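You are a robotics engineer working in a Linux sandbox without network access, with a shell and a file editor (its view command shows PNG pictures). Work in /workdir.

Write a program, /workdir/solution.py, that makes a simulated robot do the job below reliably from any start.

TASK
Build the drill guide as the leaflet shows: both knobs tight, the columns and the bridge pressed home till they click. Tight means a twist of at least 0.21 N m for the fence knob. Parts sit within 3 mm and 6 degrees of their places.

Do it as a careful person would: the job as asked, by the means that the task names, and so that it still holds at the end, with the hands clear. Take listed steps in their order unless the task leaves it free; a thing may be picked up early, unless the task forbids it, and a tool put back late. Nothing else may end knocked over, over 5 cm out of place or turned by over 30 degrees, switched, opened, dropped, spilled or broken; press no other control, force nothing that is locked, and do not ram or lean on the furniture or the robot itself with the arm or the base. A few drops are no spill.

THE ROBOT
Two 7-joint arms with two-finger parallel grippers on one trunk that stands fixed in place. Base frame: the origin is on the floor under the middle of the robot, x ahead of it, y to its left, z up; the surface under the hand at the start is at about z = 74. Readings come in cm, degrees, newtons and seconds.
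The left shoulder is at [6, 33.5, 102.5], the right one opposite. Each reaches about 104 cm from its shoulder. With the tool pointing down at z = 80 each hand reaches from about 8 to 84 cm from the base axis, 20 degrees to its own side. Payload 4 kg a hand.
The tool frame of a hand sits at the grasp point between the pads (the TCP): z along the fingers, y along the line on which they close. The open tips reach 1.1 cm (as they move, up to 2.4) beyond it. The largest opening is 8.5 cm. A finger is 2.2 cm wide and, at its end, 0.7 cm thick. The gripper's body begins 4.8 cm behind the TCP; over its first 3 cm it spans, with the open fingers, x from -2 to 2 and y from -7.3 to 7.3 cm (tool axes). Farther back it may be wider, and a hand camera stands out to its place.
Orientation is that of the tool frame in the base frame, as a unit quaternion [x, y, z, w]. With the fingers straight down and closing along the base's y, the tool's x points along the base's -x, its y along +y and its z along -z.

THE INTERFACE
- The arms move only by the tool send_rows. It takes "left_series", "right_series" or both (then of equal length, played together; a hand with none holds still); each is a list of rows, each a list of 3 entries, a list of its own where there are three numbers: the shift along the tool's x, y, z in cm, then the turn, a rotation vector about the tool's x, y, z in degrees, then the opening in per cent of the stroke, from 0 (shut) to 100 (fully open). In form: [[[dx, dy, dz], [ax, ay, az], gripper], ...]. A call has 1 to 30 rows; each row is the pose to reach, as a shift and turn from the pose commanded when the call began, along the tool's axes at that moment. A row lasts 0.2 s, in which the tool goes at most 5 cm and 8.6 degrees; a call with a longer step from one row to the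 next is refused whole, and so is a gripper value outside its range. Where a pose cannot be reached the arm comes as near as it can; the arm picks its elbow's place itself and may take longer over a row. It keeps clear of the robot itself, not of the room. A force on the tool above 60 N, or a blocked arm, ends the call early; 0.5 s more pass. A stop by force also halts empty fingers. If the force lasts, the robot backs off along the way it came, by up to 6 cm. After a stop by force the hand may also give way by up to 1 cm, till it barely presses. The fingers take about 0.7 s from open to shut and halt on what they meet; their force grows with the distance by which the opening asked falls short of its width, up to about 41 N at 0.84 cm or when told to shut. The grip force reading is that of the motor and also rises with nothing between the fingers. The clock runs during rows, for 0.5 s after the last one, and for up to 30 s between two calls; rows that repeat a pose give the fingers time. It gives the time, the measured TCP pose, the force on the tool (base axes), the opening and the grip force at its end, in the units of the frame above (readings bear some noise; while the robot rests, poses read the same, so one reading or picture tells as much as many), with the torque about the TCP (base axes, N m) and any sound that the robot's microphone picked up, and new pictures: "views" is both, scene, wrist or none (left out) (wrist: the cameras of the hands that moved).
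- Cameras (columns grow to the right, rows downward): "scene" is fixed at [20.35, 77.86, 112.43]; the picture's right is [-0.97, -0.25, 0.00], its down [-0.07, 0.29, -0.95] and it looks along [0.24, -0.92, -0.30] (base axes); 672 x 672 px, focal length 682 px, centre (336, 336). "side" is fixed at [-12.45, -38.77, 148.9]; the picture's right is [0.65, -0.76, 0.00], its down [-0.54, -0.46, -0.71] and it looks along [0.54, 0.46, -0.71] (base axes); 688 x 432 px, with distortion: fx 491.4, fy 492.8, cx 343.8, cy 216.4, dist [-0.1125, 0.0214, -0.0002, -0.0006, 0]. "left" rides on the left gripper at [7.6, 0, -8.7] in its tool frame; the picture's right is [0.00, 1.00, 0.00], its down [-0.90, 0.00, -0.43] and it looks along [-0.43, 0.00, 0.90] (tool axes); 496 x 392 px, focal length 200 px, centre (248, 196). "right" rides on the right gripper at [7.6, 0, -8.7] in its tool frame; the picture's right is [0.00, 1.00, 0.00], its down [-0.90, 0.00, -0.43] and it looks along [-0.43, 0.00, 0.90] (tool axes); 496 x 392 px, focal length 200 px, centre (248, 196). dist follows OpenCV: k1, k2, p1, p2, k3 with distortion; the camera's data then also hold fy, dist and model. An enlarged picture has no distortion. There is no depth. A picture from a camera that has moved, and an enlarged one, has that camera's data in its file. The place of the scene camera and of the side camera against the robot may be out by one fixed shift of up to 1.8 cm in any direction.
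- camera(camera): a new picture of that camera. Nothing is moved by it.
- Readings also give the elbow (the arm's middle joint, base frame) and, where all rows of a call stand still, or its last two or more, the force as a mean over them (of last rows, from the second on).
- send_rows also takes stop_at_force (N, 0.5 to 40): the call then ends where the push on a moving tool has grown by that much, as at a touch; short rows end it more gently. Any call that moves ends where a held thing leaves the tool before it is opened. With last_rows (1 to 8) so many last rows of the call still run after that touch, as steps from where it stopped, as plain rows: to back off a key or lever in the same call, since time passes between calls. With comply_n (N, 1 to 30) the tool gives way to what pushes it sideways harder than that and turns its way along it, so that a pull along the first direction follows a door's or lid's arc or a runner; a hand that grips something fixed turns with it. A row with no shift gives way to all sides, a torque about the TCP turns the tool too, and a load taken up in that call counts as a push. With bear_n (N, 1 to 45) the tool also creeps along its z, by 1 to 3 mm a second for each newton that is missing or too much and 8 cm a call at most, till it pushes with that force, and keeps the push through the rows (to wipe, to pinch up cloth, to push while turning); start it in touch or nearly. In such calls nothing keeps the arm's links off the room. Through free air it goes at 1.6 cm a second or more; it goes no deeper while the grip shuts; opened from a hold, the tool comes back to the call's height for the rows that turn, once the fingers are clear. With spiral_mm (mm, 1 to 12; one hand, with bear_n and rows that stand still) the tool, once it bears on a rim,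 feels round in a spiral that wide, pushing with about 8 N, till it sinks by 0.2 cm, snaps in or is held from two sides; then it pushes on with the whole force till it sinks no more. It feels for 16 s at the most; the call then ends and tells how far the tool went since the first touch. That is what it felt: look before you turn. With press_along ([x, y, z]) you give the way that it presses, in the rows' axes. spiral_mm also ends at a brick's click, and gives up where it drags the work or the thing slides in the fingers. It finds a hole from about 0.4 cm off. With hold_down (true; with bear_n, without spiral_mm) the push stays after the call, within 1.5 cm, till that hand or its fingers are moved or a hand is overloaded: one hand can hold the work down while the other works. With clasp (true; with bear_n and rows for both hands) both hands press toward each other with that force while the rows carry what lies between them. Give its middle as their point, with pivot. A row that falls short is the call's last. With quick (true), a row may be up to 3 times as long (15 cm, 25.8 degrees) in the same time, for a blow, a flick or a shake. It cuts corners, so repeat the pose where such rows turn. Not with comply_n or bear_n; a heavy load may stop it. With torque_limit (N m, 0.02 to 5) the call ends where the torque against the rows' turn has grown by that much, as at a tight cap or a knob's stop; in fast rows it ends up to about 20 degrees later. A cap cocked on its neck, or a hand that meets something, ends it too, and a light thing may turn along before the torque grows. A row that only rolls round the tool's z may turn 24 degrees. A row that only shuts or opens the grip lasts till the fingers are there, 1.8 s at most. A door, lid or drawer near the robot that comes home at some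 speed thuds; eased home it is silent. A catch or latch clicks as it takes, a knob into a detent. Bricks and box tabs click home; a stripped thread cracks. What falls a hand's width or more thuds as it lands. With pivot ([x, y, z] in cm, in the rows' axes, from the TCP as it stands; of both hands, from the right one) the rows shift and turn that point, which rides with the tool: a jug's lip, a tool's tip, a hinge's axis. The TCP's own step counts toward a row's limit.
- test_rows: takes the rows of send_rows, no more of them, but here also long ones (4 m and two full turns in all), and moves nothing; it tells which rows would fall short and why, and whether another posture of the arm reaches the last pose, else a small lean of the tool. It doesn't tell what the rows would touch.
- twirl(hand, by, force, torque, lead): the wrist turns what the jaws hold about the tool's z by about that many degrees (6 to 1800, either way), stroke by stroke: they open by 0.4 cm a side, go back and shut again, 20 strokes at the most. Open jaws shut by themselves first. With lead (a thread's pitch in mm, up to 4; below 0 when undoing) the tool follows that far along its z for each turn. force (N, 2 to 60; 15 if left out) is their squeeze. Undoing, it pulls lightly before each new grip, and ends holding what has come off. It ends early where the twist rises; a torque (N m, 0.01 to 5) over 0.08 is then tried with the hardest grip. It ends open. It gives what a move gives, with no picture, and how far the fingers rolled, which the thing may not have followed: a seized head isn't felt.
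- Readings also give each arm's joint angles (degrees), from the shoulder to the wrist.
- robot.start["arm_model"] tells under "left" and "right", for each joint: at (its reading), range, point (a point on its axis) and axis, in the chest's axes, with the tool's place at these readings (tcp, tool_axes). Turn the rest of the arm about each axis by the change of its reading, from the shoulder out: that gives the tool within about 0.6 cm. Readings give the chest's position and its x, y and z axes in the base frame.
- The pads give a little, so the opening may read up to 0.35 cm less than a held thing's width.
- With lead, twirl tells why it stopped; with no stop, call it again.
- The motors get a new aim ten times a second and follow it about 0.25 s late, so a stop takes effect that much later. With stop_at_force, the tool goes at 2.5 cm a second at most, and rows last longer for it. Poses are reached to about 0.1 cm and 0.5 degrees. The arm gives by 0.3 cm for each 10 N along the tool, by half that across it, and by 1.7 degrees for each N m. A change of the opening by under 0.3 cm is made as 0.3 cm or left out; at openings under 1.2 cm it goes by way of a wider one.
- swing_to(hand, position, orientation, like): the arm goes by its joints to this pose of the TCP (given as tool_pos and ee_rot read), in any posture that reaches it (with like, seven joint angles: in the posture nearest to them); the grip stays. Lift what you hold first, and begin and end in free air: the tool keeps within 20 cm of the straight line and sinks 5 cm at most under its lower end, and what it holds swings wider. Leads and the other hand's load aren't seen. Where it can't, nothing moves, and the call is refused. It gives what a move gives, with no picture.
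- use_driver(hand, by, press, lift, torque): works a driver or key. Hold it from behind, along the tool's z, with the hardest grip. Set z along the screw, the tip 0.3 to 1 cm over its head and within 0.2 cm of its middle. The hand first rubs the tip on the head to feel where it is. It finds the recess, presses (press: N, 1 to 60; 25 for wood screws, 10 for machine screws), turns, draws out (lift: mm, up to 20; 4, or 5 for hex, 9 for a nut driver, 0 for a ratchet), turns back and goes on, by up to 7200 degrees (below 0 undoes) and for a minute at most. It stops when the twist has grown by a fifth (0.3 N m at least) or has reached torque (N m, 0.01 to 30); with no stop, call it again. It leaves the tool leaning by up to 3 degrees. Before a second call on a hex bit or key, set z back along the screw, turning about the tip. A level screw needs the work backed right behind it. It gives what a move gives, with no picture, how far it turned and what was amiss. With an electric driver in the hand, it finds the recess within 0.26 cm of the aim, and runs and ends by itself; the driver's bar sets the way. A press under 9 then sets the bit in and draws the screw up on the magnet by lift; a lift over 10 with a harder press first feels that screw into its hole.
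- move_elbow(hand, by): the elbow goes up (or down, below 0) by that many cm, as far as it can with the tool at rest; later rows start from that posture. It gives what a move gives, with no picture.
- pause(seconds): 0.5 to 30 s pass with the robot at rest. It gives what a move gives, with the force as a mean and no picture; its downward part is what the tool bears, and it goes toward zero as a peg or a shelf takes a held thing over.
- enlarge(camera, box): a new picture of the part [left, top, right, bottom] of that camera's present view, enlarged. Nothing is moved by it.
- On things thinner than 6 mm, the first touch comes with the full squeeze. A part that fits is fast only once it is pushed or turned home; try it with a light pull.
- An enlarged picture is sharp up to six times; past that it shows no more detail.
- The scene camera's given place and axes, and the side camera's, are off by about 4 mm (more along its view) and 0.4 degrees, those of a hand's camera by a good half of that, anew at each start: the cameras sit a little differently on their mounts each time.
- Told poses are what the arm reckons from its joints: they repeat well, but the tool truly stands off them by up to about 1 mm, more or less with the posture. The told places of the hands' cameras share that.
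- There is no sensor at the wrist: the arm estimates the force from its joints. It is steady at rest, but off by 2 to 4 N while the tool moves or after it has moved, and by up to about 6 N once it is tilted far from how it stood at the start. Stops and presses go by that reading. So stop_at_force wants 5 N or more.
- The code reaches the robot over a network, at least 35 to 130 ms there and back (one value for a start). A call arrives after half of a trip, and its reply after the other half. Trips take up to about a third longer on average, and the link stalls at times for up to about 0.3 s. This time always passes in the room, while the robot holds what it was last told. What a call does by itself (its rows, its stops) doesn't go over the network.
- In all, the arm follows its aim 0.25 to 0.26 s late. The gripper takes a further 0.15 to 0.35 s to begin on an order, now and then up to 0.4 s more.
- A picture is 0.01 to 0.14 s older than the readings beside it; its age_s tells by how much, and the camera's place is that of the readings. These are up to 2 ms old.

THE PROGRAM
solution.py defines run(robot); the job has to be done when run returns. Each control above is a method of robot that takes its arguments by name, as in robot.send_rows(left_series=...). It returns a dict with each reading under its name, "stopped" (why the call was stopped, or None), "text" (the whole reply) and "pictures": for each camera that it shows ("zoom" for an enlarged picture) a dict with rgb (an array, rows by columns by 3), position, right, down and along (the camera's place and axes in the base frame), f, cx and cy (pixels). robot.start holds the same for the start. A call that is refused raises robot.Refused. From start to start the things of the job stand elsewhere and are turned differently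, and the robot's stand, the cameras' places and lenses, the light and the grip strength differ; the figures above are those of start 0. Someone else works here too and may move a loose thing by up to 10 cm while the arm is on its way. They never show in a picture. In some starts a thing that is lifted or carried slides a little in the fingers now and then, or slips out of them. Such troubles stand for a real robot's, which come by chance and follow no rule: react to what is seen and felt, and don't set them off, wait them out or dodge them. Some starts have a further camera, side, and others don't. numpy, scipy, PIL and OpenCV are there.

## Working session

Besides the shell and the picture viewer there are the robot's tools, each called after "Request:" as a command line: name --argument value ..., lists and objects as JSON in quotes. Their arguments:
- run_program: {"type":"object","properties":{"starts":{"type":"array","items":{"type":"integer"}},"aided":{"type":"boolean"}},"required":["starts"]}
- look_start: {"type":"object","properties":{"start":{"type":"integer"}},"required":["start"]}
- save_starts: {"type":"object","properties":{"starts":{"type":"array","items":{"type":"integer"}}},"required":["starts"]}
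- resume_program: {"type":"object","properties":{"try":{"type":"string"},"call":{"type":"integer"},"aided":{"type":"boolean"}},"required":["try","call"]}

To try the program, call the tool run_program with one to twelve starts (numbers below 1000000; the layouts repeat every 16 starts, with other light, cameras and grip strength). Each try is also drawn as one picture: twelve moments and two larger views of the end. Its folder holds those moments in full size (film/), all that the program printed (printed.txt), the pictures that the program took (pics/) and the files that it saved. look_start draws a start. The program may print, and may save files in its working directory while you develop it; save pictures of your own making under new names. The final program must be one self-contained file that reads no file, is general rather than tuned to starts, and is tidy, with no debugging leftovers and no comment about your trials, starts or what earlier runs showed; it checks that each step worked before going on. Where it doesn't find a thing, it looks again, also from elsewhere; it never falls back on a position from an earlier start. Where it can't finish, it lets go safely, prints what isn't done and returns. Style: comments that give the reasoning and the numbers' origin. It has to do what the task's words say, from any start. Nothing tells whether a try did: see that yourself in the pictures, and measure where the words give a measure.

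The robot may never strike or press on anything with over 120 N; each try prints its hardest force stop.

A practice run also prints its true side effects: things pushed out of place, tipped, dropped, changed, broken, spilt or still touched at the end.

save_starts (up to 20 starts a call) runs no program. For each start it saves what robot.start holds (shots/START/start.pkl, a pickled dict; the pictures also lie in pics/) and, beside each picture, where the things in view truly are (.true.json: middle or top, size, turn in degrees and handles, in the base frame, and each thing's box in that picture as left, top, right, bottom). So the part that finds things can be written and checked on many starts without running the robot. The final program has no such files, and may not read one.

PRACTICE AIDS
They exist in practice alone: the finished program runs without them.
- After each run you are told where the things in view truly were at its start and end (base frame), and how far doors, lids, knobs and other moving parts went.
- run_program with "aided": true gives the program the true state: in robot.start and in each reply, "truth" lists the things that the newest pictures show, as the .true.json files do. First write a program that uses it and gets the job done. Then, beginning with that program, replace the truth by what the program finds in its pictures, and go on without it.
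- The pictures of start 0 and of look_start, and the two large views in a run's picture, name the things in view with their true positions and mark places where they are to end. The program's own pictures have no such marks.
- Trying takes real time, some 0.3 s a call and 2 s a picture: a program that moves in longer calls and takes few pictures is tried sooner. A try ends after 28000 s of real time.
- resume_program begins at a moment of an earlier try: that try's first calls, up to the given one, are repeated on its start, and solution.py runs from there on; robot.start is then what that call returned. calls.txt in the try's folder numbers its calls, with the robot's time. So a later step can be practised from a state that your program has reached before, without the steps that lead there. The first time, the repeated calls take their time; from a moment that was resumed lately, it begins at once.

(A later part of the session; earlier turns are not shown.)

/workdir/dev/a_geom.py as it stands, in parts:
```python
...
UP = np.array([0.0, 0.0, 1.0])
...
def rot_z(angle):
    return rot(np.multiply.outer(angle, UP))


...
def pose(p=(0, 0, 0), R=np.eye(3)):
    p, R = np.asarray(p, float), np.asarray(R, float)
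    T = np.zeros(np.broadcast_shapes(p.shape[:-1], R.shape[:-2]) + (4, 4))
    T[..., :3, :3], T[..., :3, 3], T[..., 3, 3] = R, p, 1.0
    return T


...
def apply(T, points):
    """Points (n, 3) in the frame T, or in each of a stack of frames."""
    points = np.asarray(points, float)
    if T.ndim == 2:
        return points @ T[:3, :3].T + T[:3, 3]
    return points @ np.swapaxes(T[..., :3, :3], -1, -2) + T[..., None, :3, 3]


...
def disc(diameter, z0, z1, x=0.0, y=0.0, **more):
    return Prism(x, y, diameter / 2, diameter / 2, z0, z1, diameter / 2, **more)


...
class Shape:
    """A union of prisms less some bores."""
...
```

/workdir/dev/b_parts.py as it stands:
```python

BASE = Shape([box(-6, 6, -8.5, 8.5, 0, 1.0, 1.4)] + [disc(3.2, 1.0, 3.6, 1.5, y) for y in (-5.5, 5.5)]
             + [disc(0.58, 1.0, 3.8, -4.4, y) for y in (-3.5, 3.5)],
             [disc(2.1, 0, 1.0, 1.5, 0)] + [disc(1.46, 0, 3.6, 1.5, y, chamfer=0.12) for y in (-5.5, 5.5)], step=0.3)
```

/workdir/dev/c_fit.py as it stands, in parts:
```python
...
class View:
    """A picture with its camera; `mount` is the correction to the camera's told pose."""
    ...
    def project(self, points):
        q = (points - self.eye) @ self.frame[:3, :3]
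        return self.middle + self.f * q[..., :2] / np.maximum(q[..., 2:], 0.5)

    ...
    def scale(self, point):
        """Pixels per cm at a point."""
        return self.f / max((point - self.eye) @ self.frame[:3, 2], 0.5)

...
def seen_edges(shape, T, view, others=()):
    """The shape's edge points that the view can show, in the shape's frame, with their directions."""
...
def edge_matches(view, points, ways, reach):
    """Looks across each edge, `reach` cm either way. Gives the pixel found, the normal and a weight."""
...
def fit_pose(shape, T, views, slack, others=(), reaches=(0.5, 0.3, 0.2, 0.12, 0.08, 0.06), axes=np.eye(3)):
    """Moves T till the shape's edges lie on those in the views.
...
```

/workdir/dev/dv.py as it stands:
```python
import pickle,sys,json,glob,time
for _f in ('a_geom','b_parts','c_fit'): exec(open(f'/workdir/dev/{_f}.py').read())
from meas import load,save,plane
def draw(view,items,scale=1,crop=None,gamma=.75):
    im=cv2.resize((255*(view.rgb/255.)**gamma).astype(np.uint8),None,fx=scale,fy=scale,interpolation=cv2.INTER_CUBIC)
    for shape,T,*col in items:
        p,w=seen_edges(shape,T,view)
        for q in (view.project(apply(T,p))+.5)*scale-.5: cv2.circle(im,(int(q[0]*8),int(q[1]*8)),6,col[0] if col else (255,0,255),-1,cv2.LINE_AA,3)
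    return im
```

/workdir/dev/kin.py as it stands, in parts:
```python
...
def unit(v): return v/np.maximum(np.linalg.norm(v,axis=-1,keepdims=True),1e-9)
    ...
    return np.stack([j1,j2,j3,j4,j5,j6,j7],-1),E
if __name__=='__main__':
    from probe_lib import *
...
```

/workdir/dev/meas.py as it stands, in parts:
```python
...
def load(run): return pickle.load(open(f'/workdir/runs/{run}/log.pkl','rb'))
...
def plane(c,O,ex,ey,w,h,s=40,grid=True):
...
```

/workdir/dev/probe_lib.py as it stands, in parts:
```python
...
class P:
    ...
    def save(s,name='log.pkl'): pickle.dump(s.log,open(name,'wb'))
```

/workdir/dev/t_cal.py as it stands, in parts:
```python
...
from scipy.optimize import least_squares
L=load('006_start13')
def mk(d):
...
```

```bash
cd /workdir/dev; cat >> dv.py <<'E'
def pic_of(v): return dict(position=v.eye,right=v.frame[:3,0],down=v.frame[:3,1],along=v.frame[:3,2],f=v.f,cx=v.middle[0]+.5,cy=v.middle[1]+.5,rgb=v.rgb)
E
python3 - <<'E'
from dv import *
L=load('007_start13'); print([l['tag'] for l in L])
M=pickle.load(open('M13right.pkl','rb'))
ims=[]
for i in (0,2,3,9):
    l=L[i]; p,R=l['poses']['left']; ims.append(plane(pic_of(View(l['pic'],M)),p+[0,0,10],[1,0,0],[0,0,1],22,28,22))
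save('../m1.png',ims,4)
ims=[]
for i in (4,5,6,7):
    l=L[i]; p,R=l['poses']['left']; ims.append(plane(pic_of(View(l['pic'],M)),p+[0,-1.1,4],[1,0,0],[0,0,1],16,14,40))
save('../m2.png',ims,2)
E
```

```text
['gripside', 'gripside', 'gripside', 'gripfront', 'gripfront', 'gripfront', 'gripfront', 'gripfront', 'grip', 'gripback', 'scene', 'scene', 'scene', 'scene', 'scene', 'scene', 'over', 'over', 'over', 'over', 'over']
```

View /workdir/m1.png

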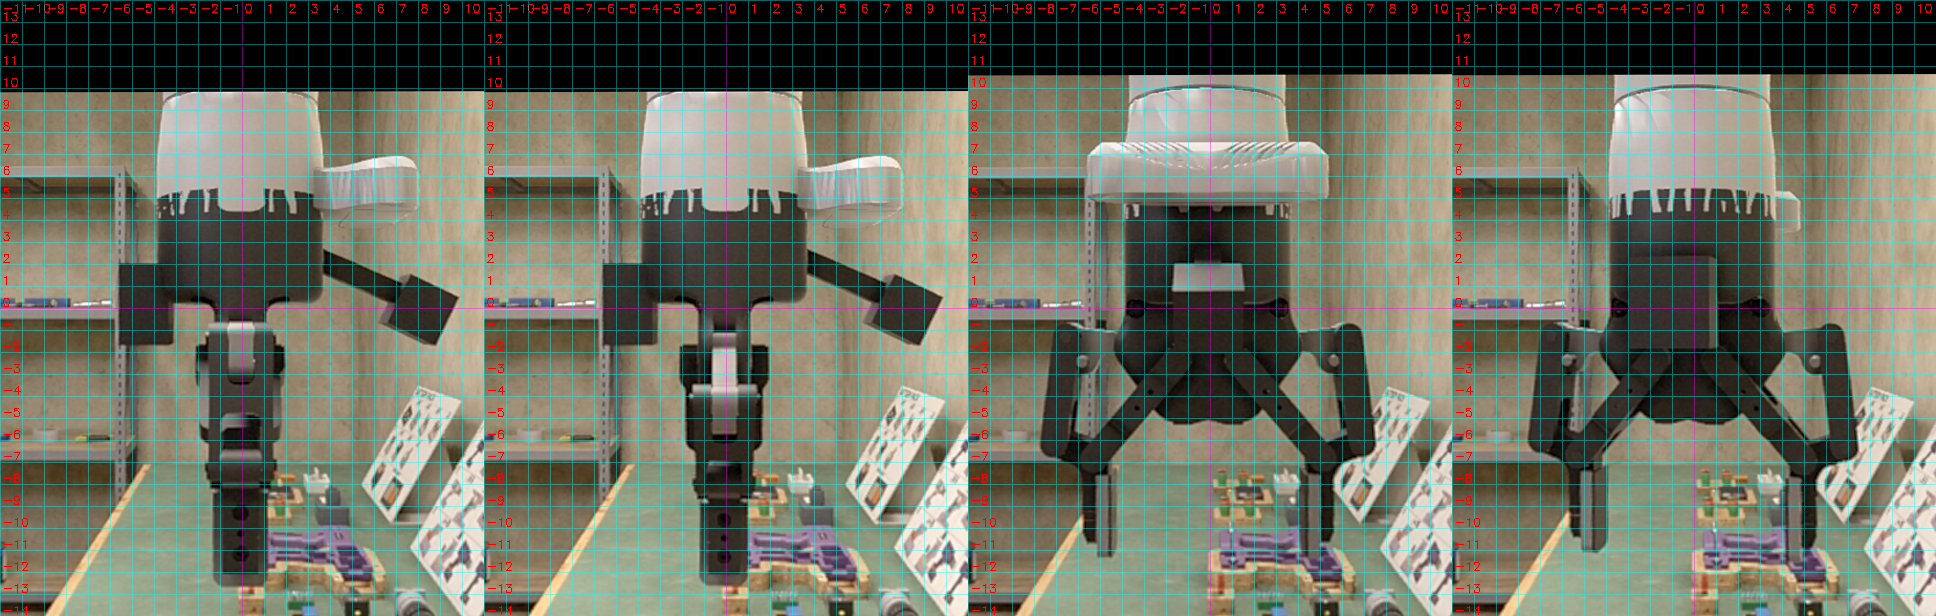

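View /workdir/m2.png

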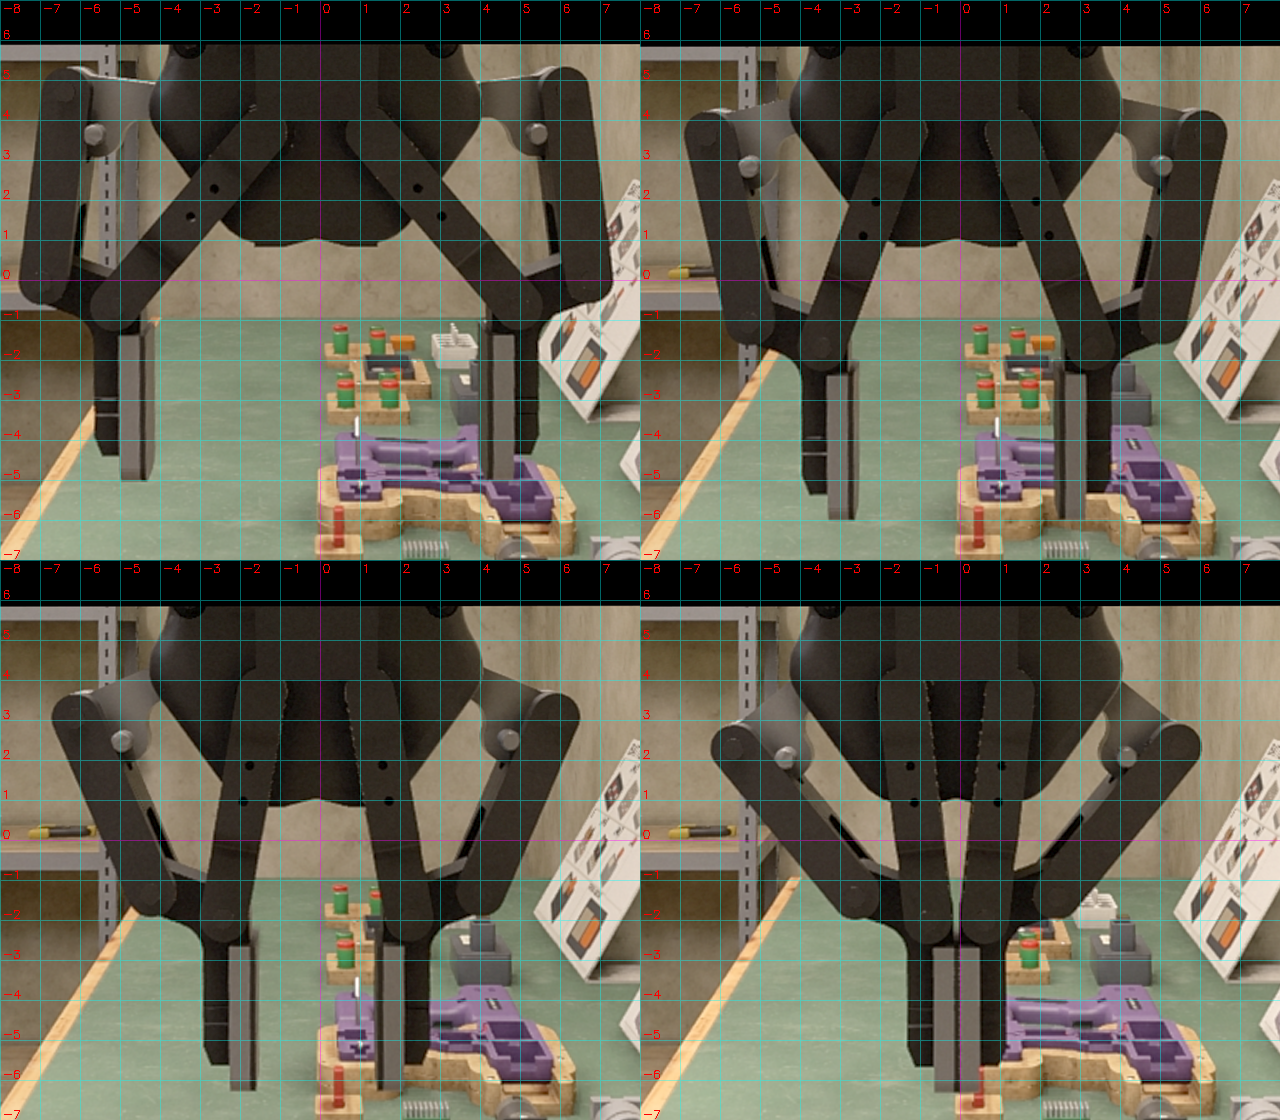

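```bash
cd /workdir/dev
python3 - <<'E'
from dv import *
L=load('007_start13'); L5=load('005_start13')
MR=pickle.load(open('M13right.pkl','rb'));ML=pickle.load(open('M13left.pkl','rb'))
def side(c,X,w,h,s,n=None):
    d=np.array(X)-c['position']; d[2]=0; d=unit(d) if n is None else np.array(n); ex=np.cross(d,UP)
    return plane(c,X,ex,UP,w,h,s)
V=lambda i:pic_of(View(L5[i]['pic'],MR if L5[i]['hand']=='right' else ML))
ims=[side(L[10]['pic'],[63.8,-15,80.2],16,13,40),side(V(5),[63.8,-15,80.2],16,13,40,[np.cos(-.157),np.sin(-.157),0]),plane(V(5),[63.8,-15,83.4],[0,-1,0],[1,0,0],16,13,40),
 cv2.resize(L[11]['pic']['rgb'],(520,520)),side(L[12]['pic'],[34.0,-21.8,76.2],6,5,100),side(L[13]['pic'],[42.9,-22.1,78.2],8,7,74),side(V(15),[54.5,11.4,76.2],6,5,100),cv2.resize(L[14]['pic']['rgb'],(520,520)),cv2.resize(L[15]['pic']['rgb'],(520,520))]
save('../m1.png',ims,3)
E
```

```text
(no output)
```

View /workdir/m1.png

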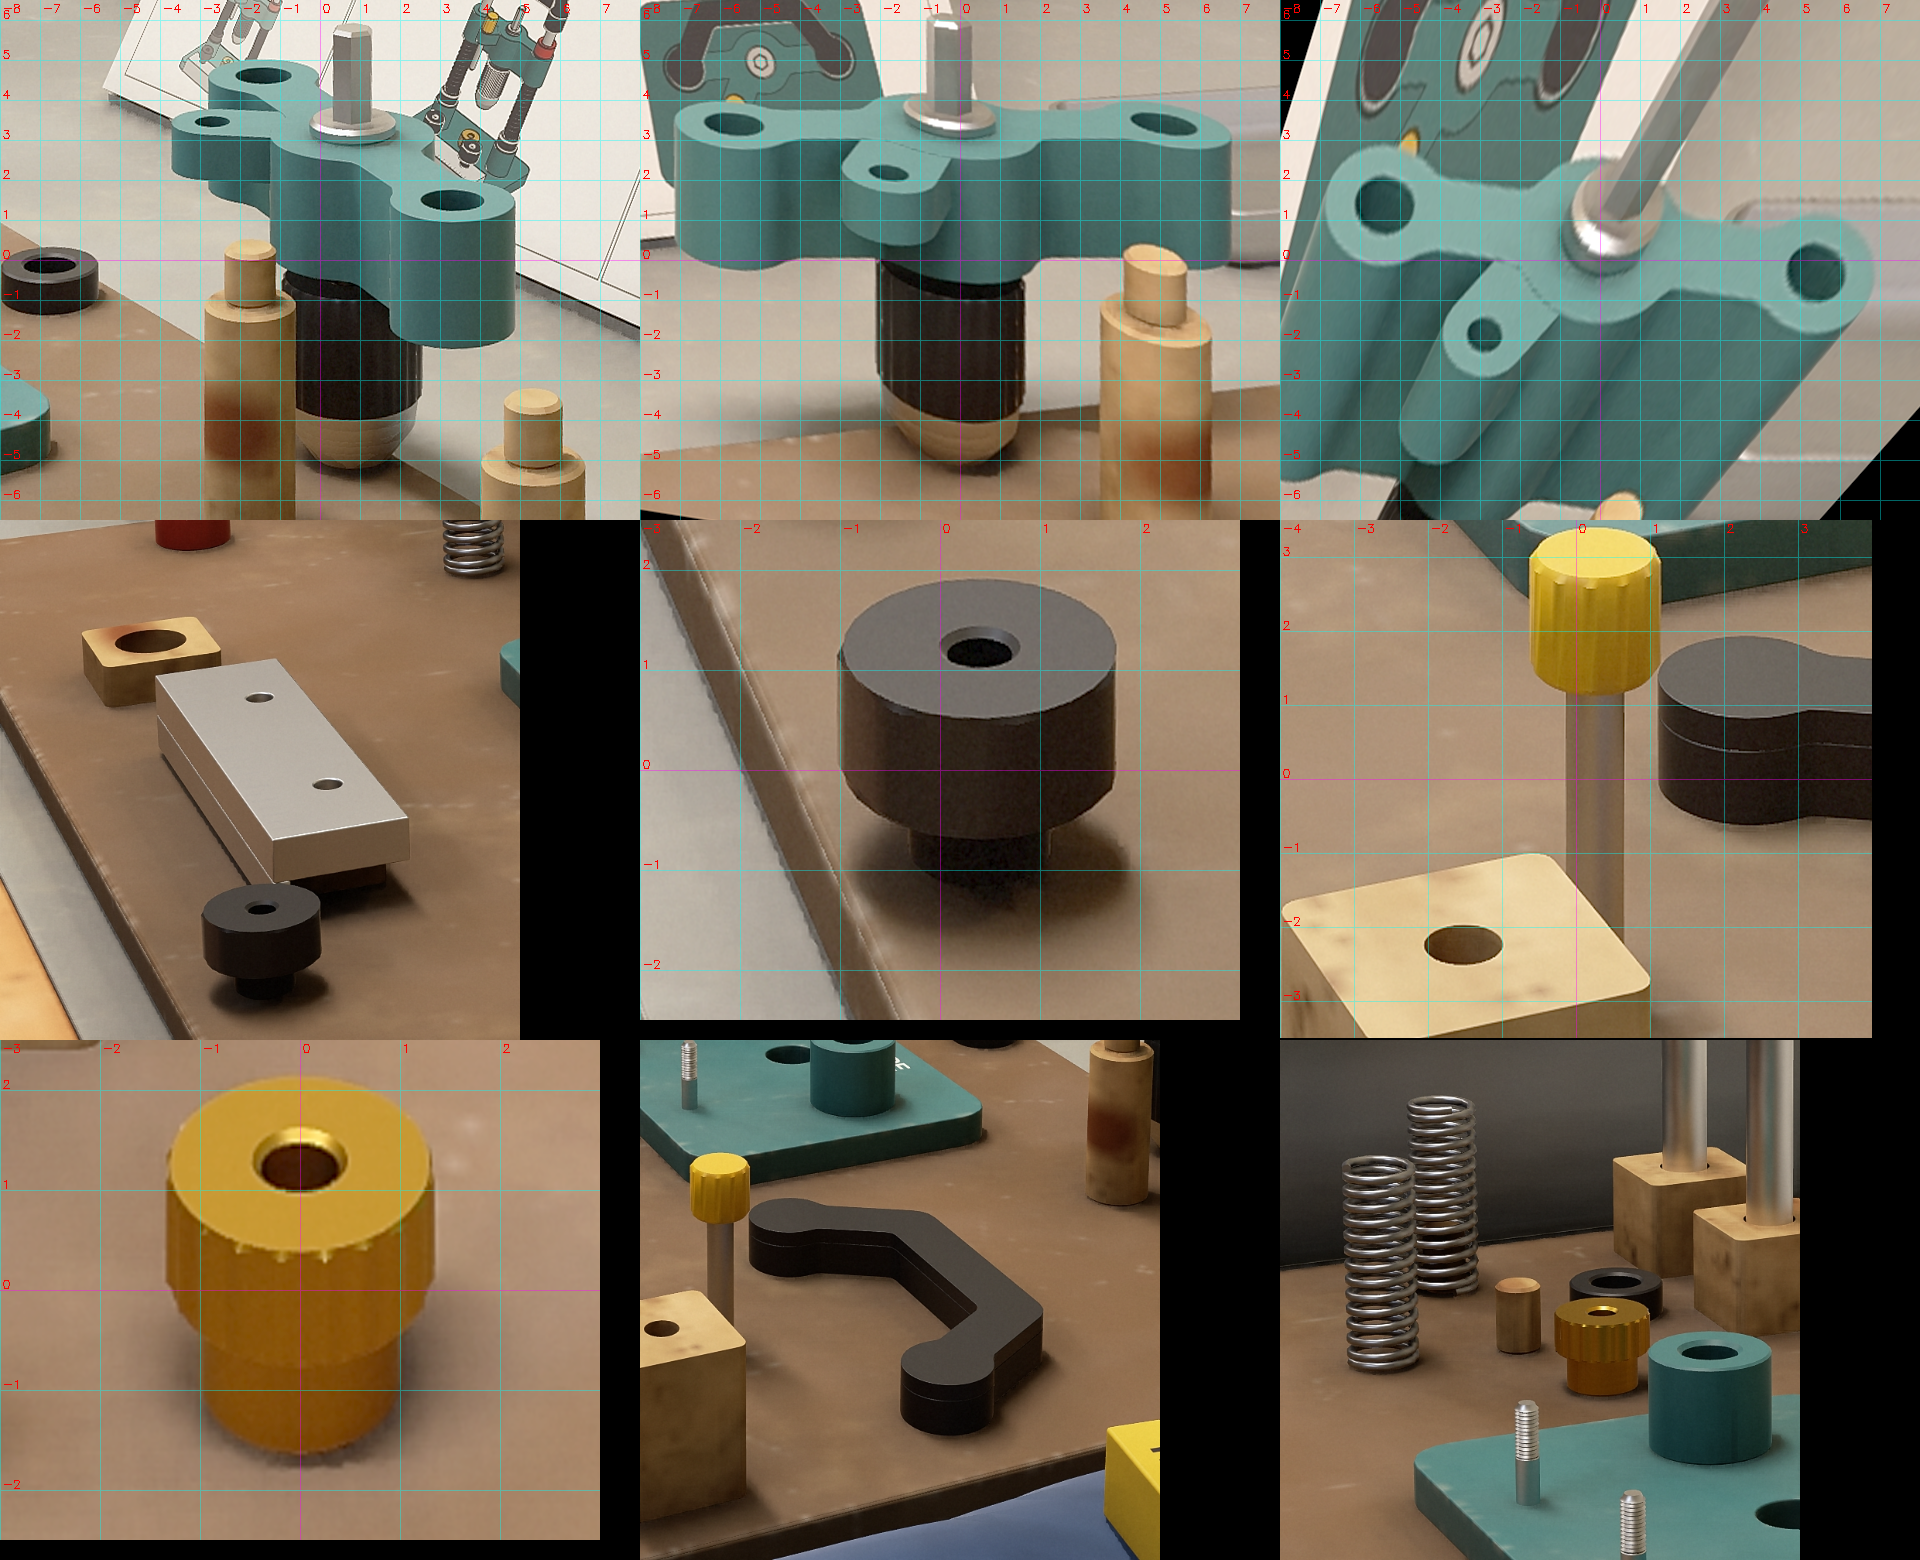

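```bash
cd /workdir/dev; cat > t_dims.py <<'E'
from dv import *
L7=load('007_start13'); L5=load('005_start13'); L6=load('006_start13')
MR=pickle.load(open('M13right.pkl','rb'));ML=pickle.load(open('M13left.pkl','rb'))
W=lambda l:View(l['pic'],{'right':MR,'left':ML}.get(l.get('hand'),np.eye(4)))
def score(S,T,views):
    tot=0
    for v,t in zip(views,T):
        t,_=fit_pose(S,t,[v],[.1,.1,.05,.3,.3,1],reaches=(.1,.06))
        p,w=seen_edges(S,t,v); X=apply(t,p)
        f,n,wt=edge_matches(v,X,w@t[:3,:3].T,.15)
        m=((f-v.project(X))*n).sum(1)/v.scale(t[:3,3])
        tot+=(wt*(np.exp(-.5*(m/.025)**2)+np.exp(-.5*(m/.07)**2))).mean()
    return tot/len(views)
def opt(name,mk,d,T,views,steps=(.1,.05,.02)):
    d=dict(d); Ts=[]
    for v in views:
        t=T
        for _ in range(2): t,s=fit_pose(mk(**d),t,[v],[1,1,.15,.5,.5,3],reaches=(.8,.6,.4,.3,.2,.1))
        Ts.append(t)
    best=score(mk(**d),Ts,views)
    for st in steps:
        for k in d:
            for sg in(1,-1):
                for _ in range(4):
                    e=dict(d); e[k]=round(e[k]+sg*st,3); s=score(mk(**e),Ts,views)
                    if s>best+1e-4: best,d=s,e
                    else: break
        Ts=[fit_pose(mk(**d),t,[v],[.3,.3,.1,.5,.5,2],reaches=(.15,.1,.06))[0] for v,t in zip(views,Ts)]; best=score(mk(**d),Ts,views)
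    print(name,d,round(best,2),[t[:3,3].round(2).tolist() for t in Ts[:3]],flush=True)
    return [draw(v,[(mk(**d),t)]) for v,t in list(zip(views,Ts))]
if __name__=='__main__':
  ims=[]
  ims+=opt('base',lambda zt,zb,zs,bx,by,sx,sy,db,dh,di,ds,cr,ch:Shape([box(-6, 6, -8.5, 8.5, 0, zt, cr)] + [disc(db, zt, zb, bx, y) for y in (-by, by)]+ [disc(ds, zt, zs, sx, y) for y in (-sy, sy)],[disc(dh, 0, zt, bx, 0)] + [disc(di, 0, zb, bx, y, chamfer=ch) for y in (-by, by)], step=0.3),
    dict(zt=1.2,zb=3.8,zs=3.8,bx=1.5,by=5.5,sx=-4.4,sy=3.5,db=3.2,dh=2.1,di=1.46,ds=.58,cr=1.4,ch=.12),pose([52.5,-3,75.2]),[W(L6[i]) for i in(0,4,5,6)],(.05,.02))[2:3]
  ims+=opt('bush',lambda D,d,h,b,c:Shape([disc(D,h,2.2),disc(d,0,h)],[disc(b,0,2.2,chamfer=c)],.15),dict(D=2.65,d=2.0,h=1.2,b=.8,c=.08),pose([54.5,11.4,75.2]),[W(L5[15])])
  ims+=opt('knob',lambda D,d,h,b,c:Shape([disc(D,h,2.1),disc(d,0,h)],[disc(b,0,2.1,chamfer=c)],.15),dict(D=2.8,d=1.4,h=.8,b=.65,c=.08),pose([34.7,-12.7,75.2]),[W(L5[9]),W(L5[10]),W(L7[12])])[1:3]
  ims+=opt('ring',lambda D,b,c,c2:Shape([disc(D,0,1.2,chamfer=c2)],[disc(b,0,1.2,chamfer=c)],.15),dict(D=2.55,b=1.5,c=.08,c2=.05),pose([41.5,23,75.2]),[W(L5[19])])
  ims+=opt('seat',lambda D,b,c,c2:Shape([disc(D,0,1.,chamfer=c2)],[disc(b,0,1.,chamfer=c)],.15),dict(D=2.75,b=1.5,c=.08,c2=.05),pose([57.4,17.6,75.2]),[W(L5[20])])
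  ims+=opt('stop',lambda D,d,h:Shape([disc(D,h,6),disc(d,0,h)],[],.15),dict(D=1.8,d=.8,h=4.5),pose([42.9,-22.1,75.2]),[W(L5[11]),W(L7[13])])[:1]
  ims+=opt('fence',lambda t,l,hx,hd,hy:Shape([box(-1.8,1.8,-6.5,6.5,2.2-t,2.2),box(-1.8,-1.8+l,-6.5,6.5,0,2.2-t)],[disc(hd,0,2.2,hx,y) for y in(-hy,hy)]),dict(t=1.,l=.4,hx=.5,hd=.8,hy=3.5),pose([37.6,-3,75.4]),[W(L5[7]),W(L5[8]),W(L7[11])])[1:]
  ims+=opt('bridge',lambda D,w,bx,by:Shape([disc(D,0,1.6,0,y) for y in(-5.5,5.5)]+[bar((0,s*5.5),(bx,s*by),w,0,1.6) for s in(-1,1)]+[bar((bx,-by),(bx,by),w,0,1.6)]),dict(D=2.7,w=1.8,bx=3.35,by=3.4),pose([47.35,-23,75.2]),[W(L5[12]),W(L6[9]),W(L7[14])])[1:]
  ims+=opt('carr',lambda z0,z1,zl,H,E,w,b,lx,ly,lw,lb,C,zn,col,zc,sp:Shape([disc(H,z0,z1),bar((0,-5.5),(0,5.5),w,z0,z1),bar((0,0),(lx,ly),lw,zl,z1),disc(C,zn,z0),disc(2.4,0,zn),disc(col,z1,zc),disc(sp,zc,10.8)]+[disc(E,z0,z1,0,y) for y in(-5.5,5.5)],[disc(b,z0,z1,0,y) for y in(-5.5,5.5)]+[disc(lb,zl,z1,lx,ly)]),
    dict(z0=5.2,z1=8.2,zl=6.7,H=4.2,E=3,w=2,b=1.5,lx=-2.8,ly=2.55,lw=2,lb=.9,C=3.6,zn=1.2,col=2.2,zc=8.4,sp=1),pose([64.6,-15.1,75.2],rot_z(-9)),[W(L5[5]),W(L6[8]),W(L5[14])])
  save('../m1.png',[cv2.resize(i,(496,392)) if i.shape[0]!=392 else i for i in ims],4)
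E
time python3 t_dims.py
```

```text
base {'zt': 1.17, 'zb': 3.75, 'zs': 3.72, 'bx': 1.5, 'by': 5.53, 'sx': -4.3, 'sy': 3.52, 'db': 3.18, 'dh': 2.1, 'di': 1.45, 'ds': 0.6, 'cr': 1.42, 'ch': 0.12} 1.26 [[52.46, -2.99, 75.14], [52.44, -2.99, 75.15], [52.45, -2.99, 75.19]]
bush {'D': 2.65, 'd': 1.97, 'h': 1.1, 'b': 0.78, 'c': 0.08} 1.41 [[54.83, 11.4, 75.07]]
knob {'D': 2.8, 'd': 1.33, 'h': 0.92, 'b': 0.67, 'c': 0.08} 1.42 [[34.65, -12.8, 75.1], [34.68, -12.75, 75.18], [35.22, -12.31, 75.07]]
ring {'D': 2.58, 'b': 1.5, 'c': 0.08, 'c2': -0.03} 1.52 [[41.49, 22.97, 75.43]]
seat {'D': 2.75, 'b': 1.5, 'c': 0.08, 'c2': -0.05} 1.52 [[57.44, 17.58, 75.26]]
stop {'D': 1.8, 'd': 0.8, 'h': 4.55} 1.26 [[43.03, -22.2, 75.09], [43.22, -21.98, 75.11]]
fence {'t': 1.15, 'l': 0.45, 'hx': 0.5, 'hd': 0.77, 'hy': 3.5} 1.57 [[37.57, -2.94, 75.28], [37.55, -3.04, 75.27], [38.23, -2.27, 75.12]]
bridge {'D': 2.68, 'w': 1.78, 'bx': 3.4, 'by': 3.4} 1.42 [[47.3, -22.98, 75.24], [47.26, -22.98, 75.16], [47.9, -22.19, 74.86]]
carr {'z0': 5.22, 'z1': 8.2, 'zl': 7.02, 'H': 4.2, 'E': 3, 'w': 1.8, 'b': 1.5, 'lx': -2.8, 'ly': 2.5, 'lw': 2.1, 'lb': 0.88, 'C': 3.57, 'zn': 1.1, 'col': 2.03, 'zc': 8.47, 'sp': 1.05} 1.32 [[64.65, -15.17, 75.07], [64.59, -15.15, 75.12], [64.61, -15.1, 75.09]]
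real	0m33.734s
user	0m33.845s
sys	0m0.076s
```

View /workdir/m1.png

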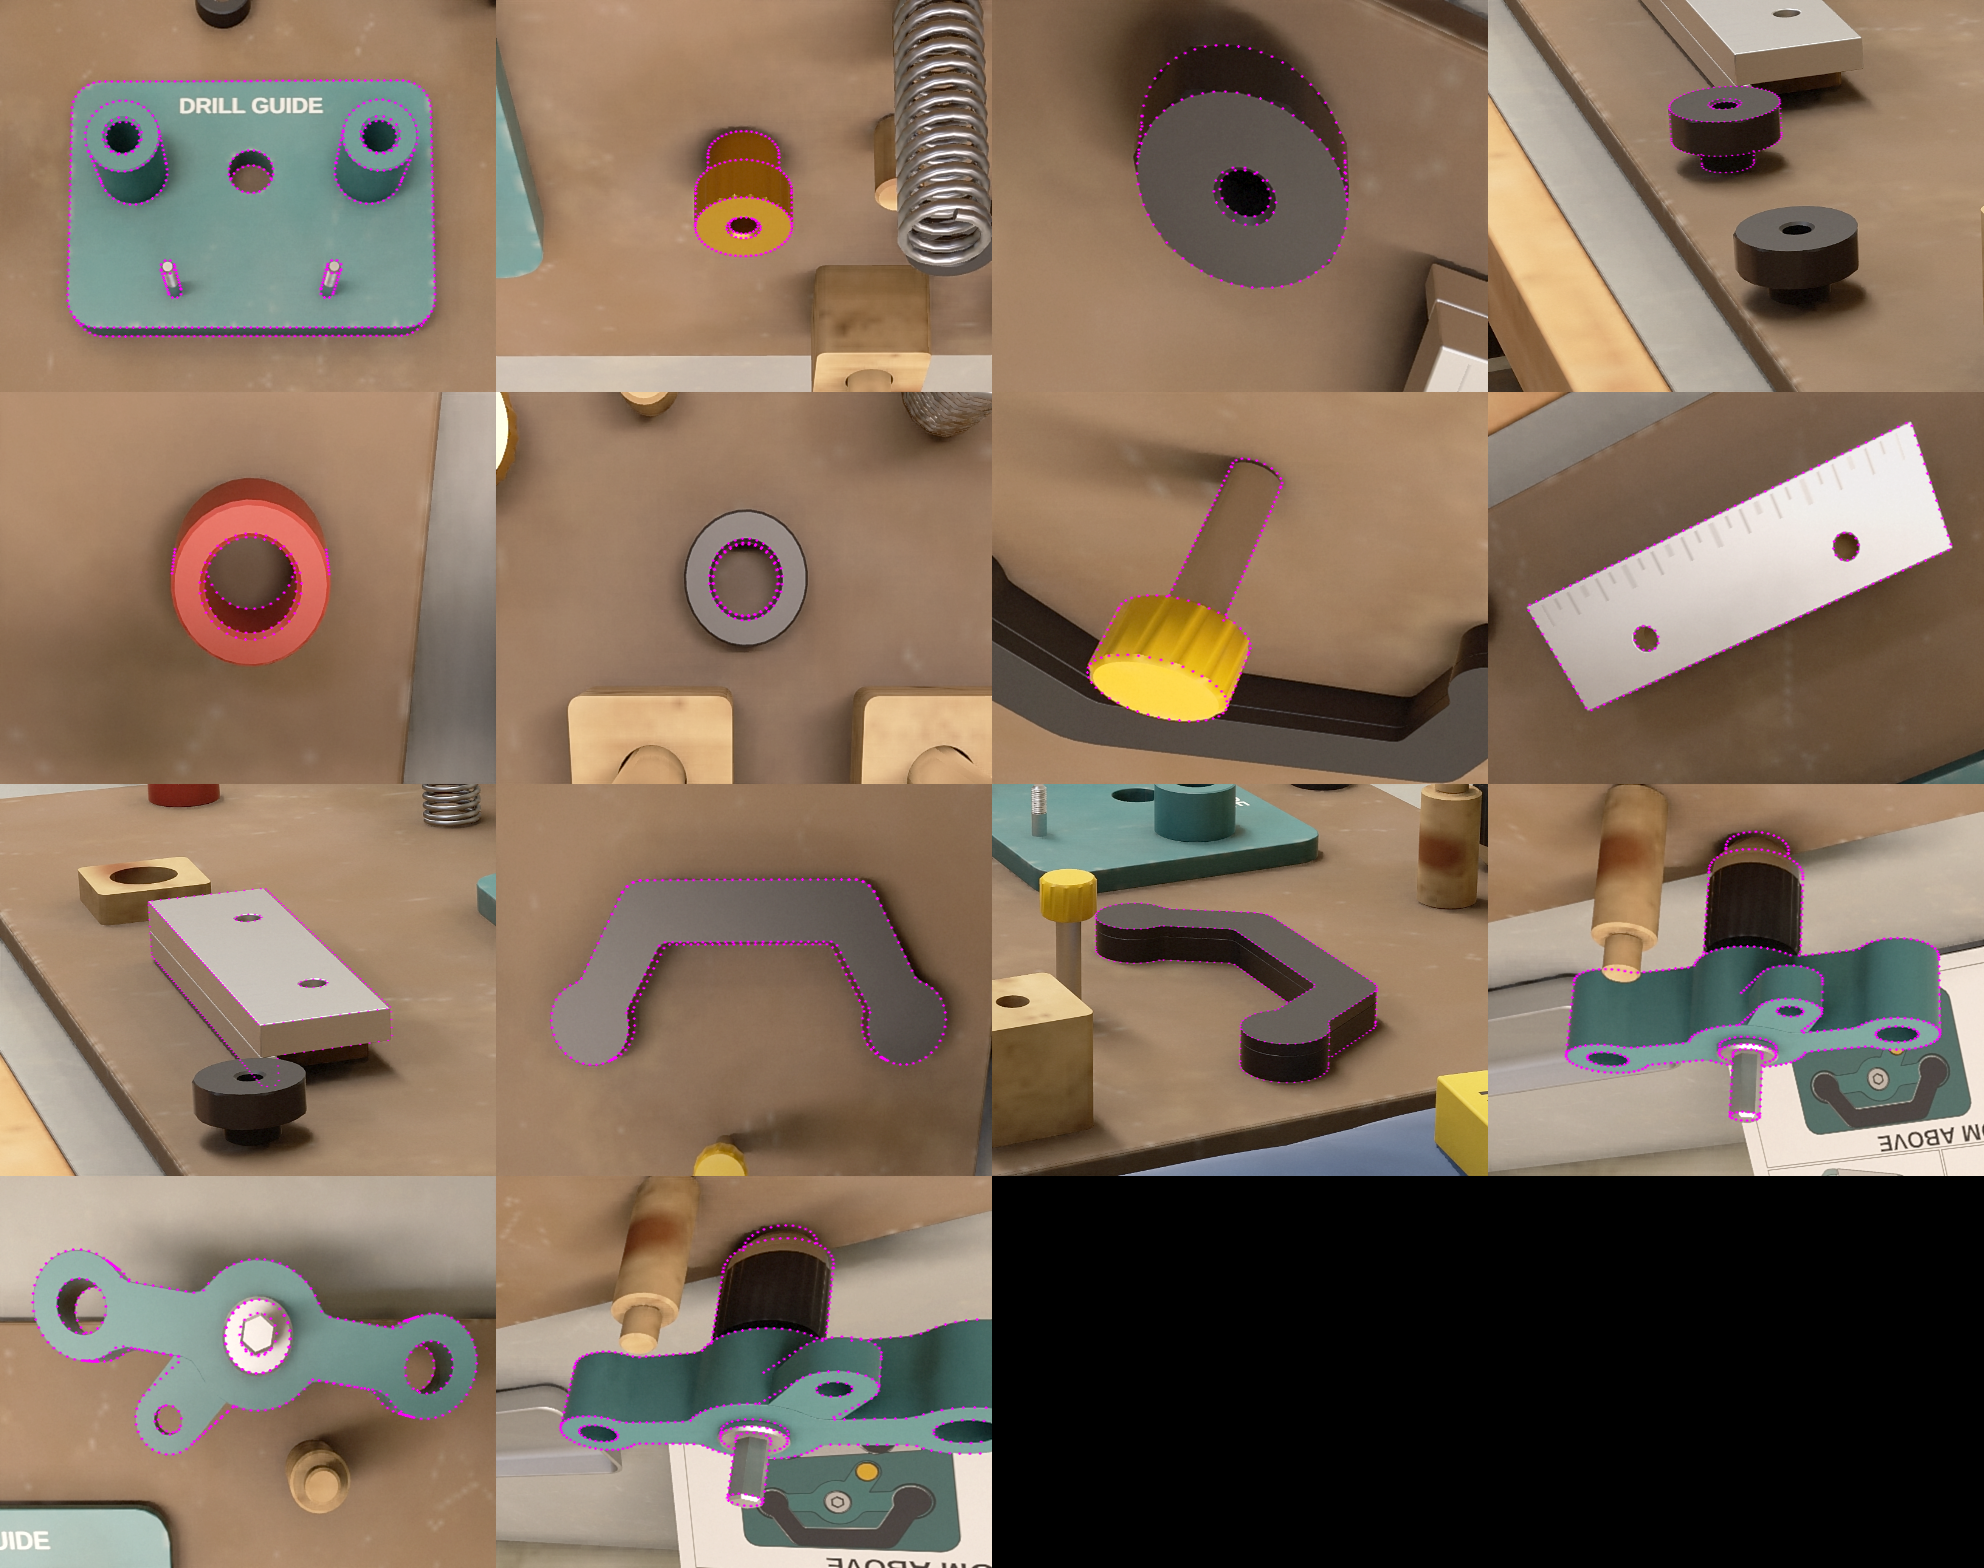

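```bash
cd /workdir/dev; python3 - <<'E'
from dv import *
L7=load('007_start13'); L6=load('006_start13')
MR=pickle.load(open('M13right.pkl','rb'));ML=pickle.load(open('M13left.pkl','rb'))
W=lambda l:pic_of(View(l['pic'],{'right':MR,'left':ML}.get(l.get('hand'),np.eye(4))))
X=[0,-1,0];Y=[1,0,0]
B=np.array([52.5,-3,75.2])
ims=[plane(W(L7[16]),B+[0,20,1.2],X,Y,44,44,20),plane(W(L7[16]),B+[0,30,7.3],X,Y,44,44,20),plane(W(L7[18]),B+[0,-20,0],X,Y,44,44,20),plane(W(L7[18]),B+[0,-20,4],X,Y,44,44,20)]
save('../m1.png',ims,2)
E
```

```text
(no output)
```

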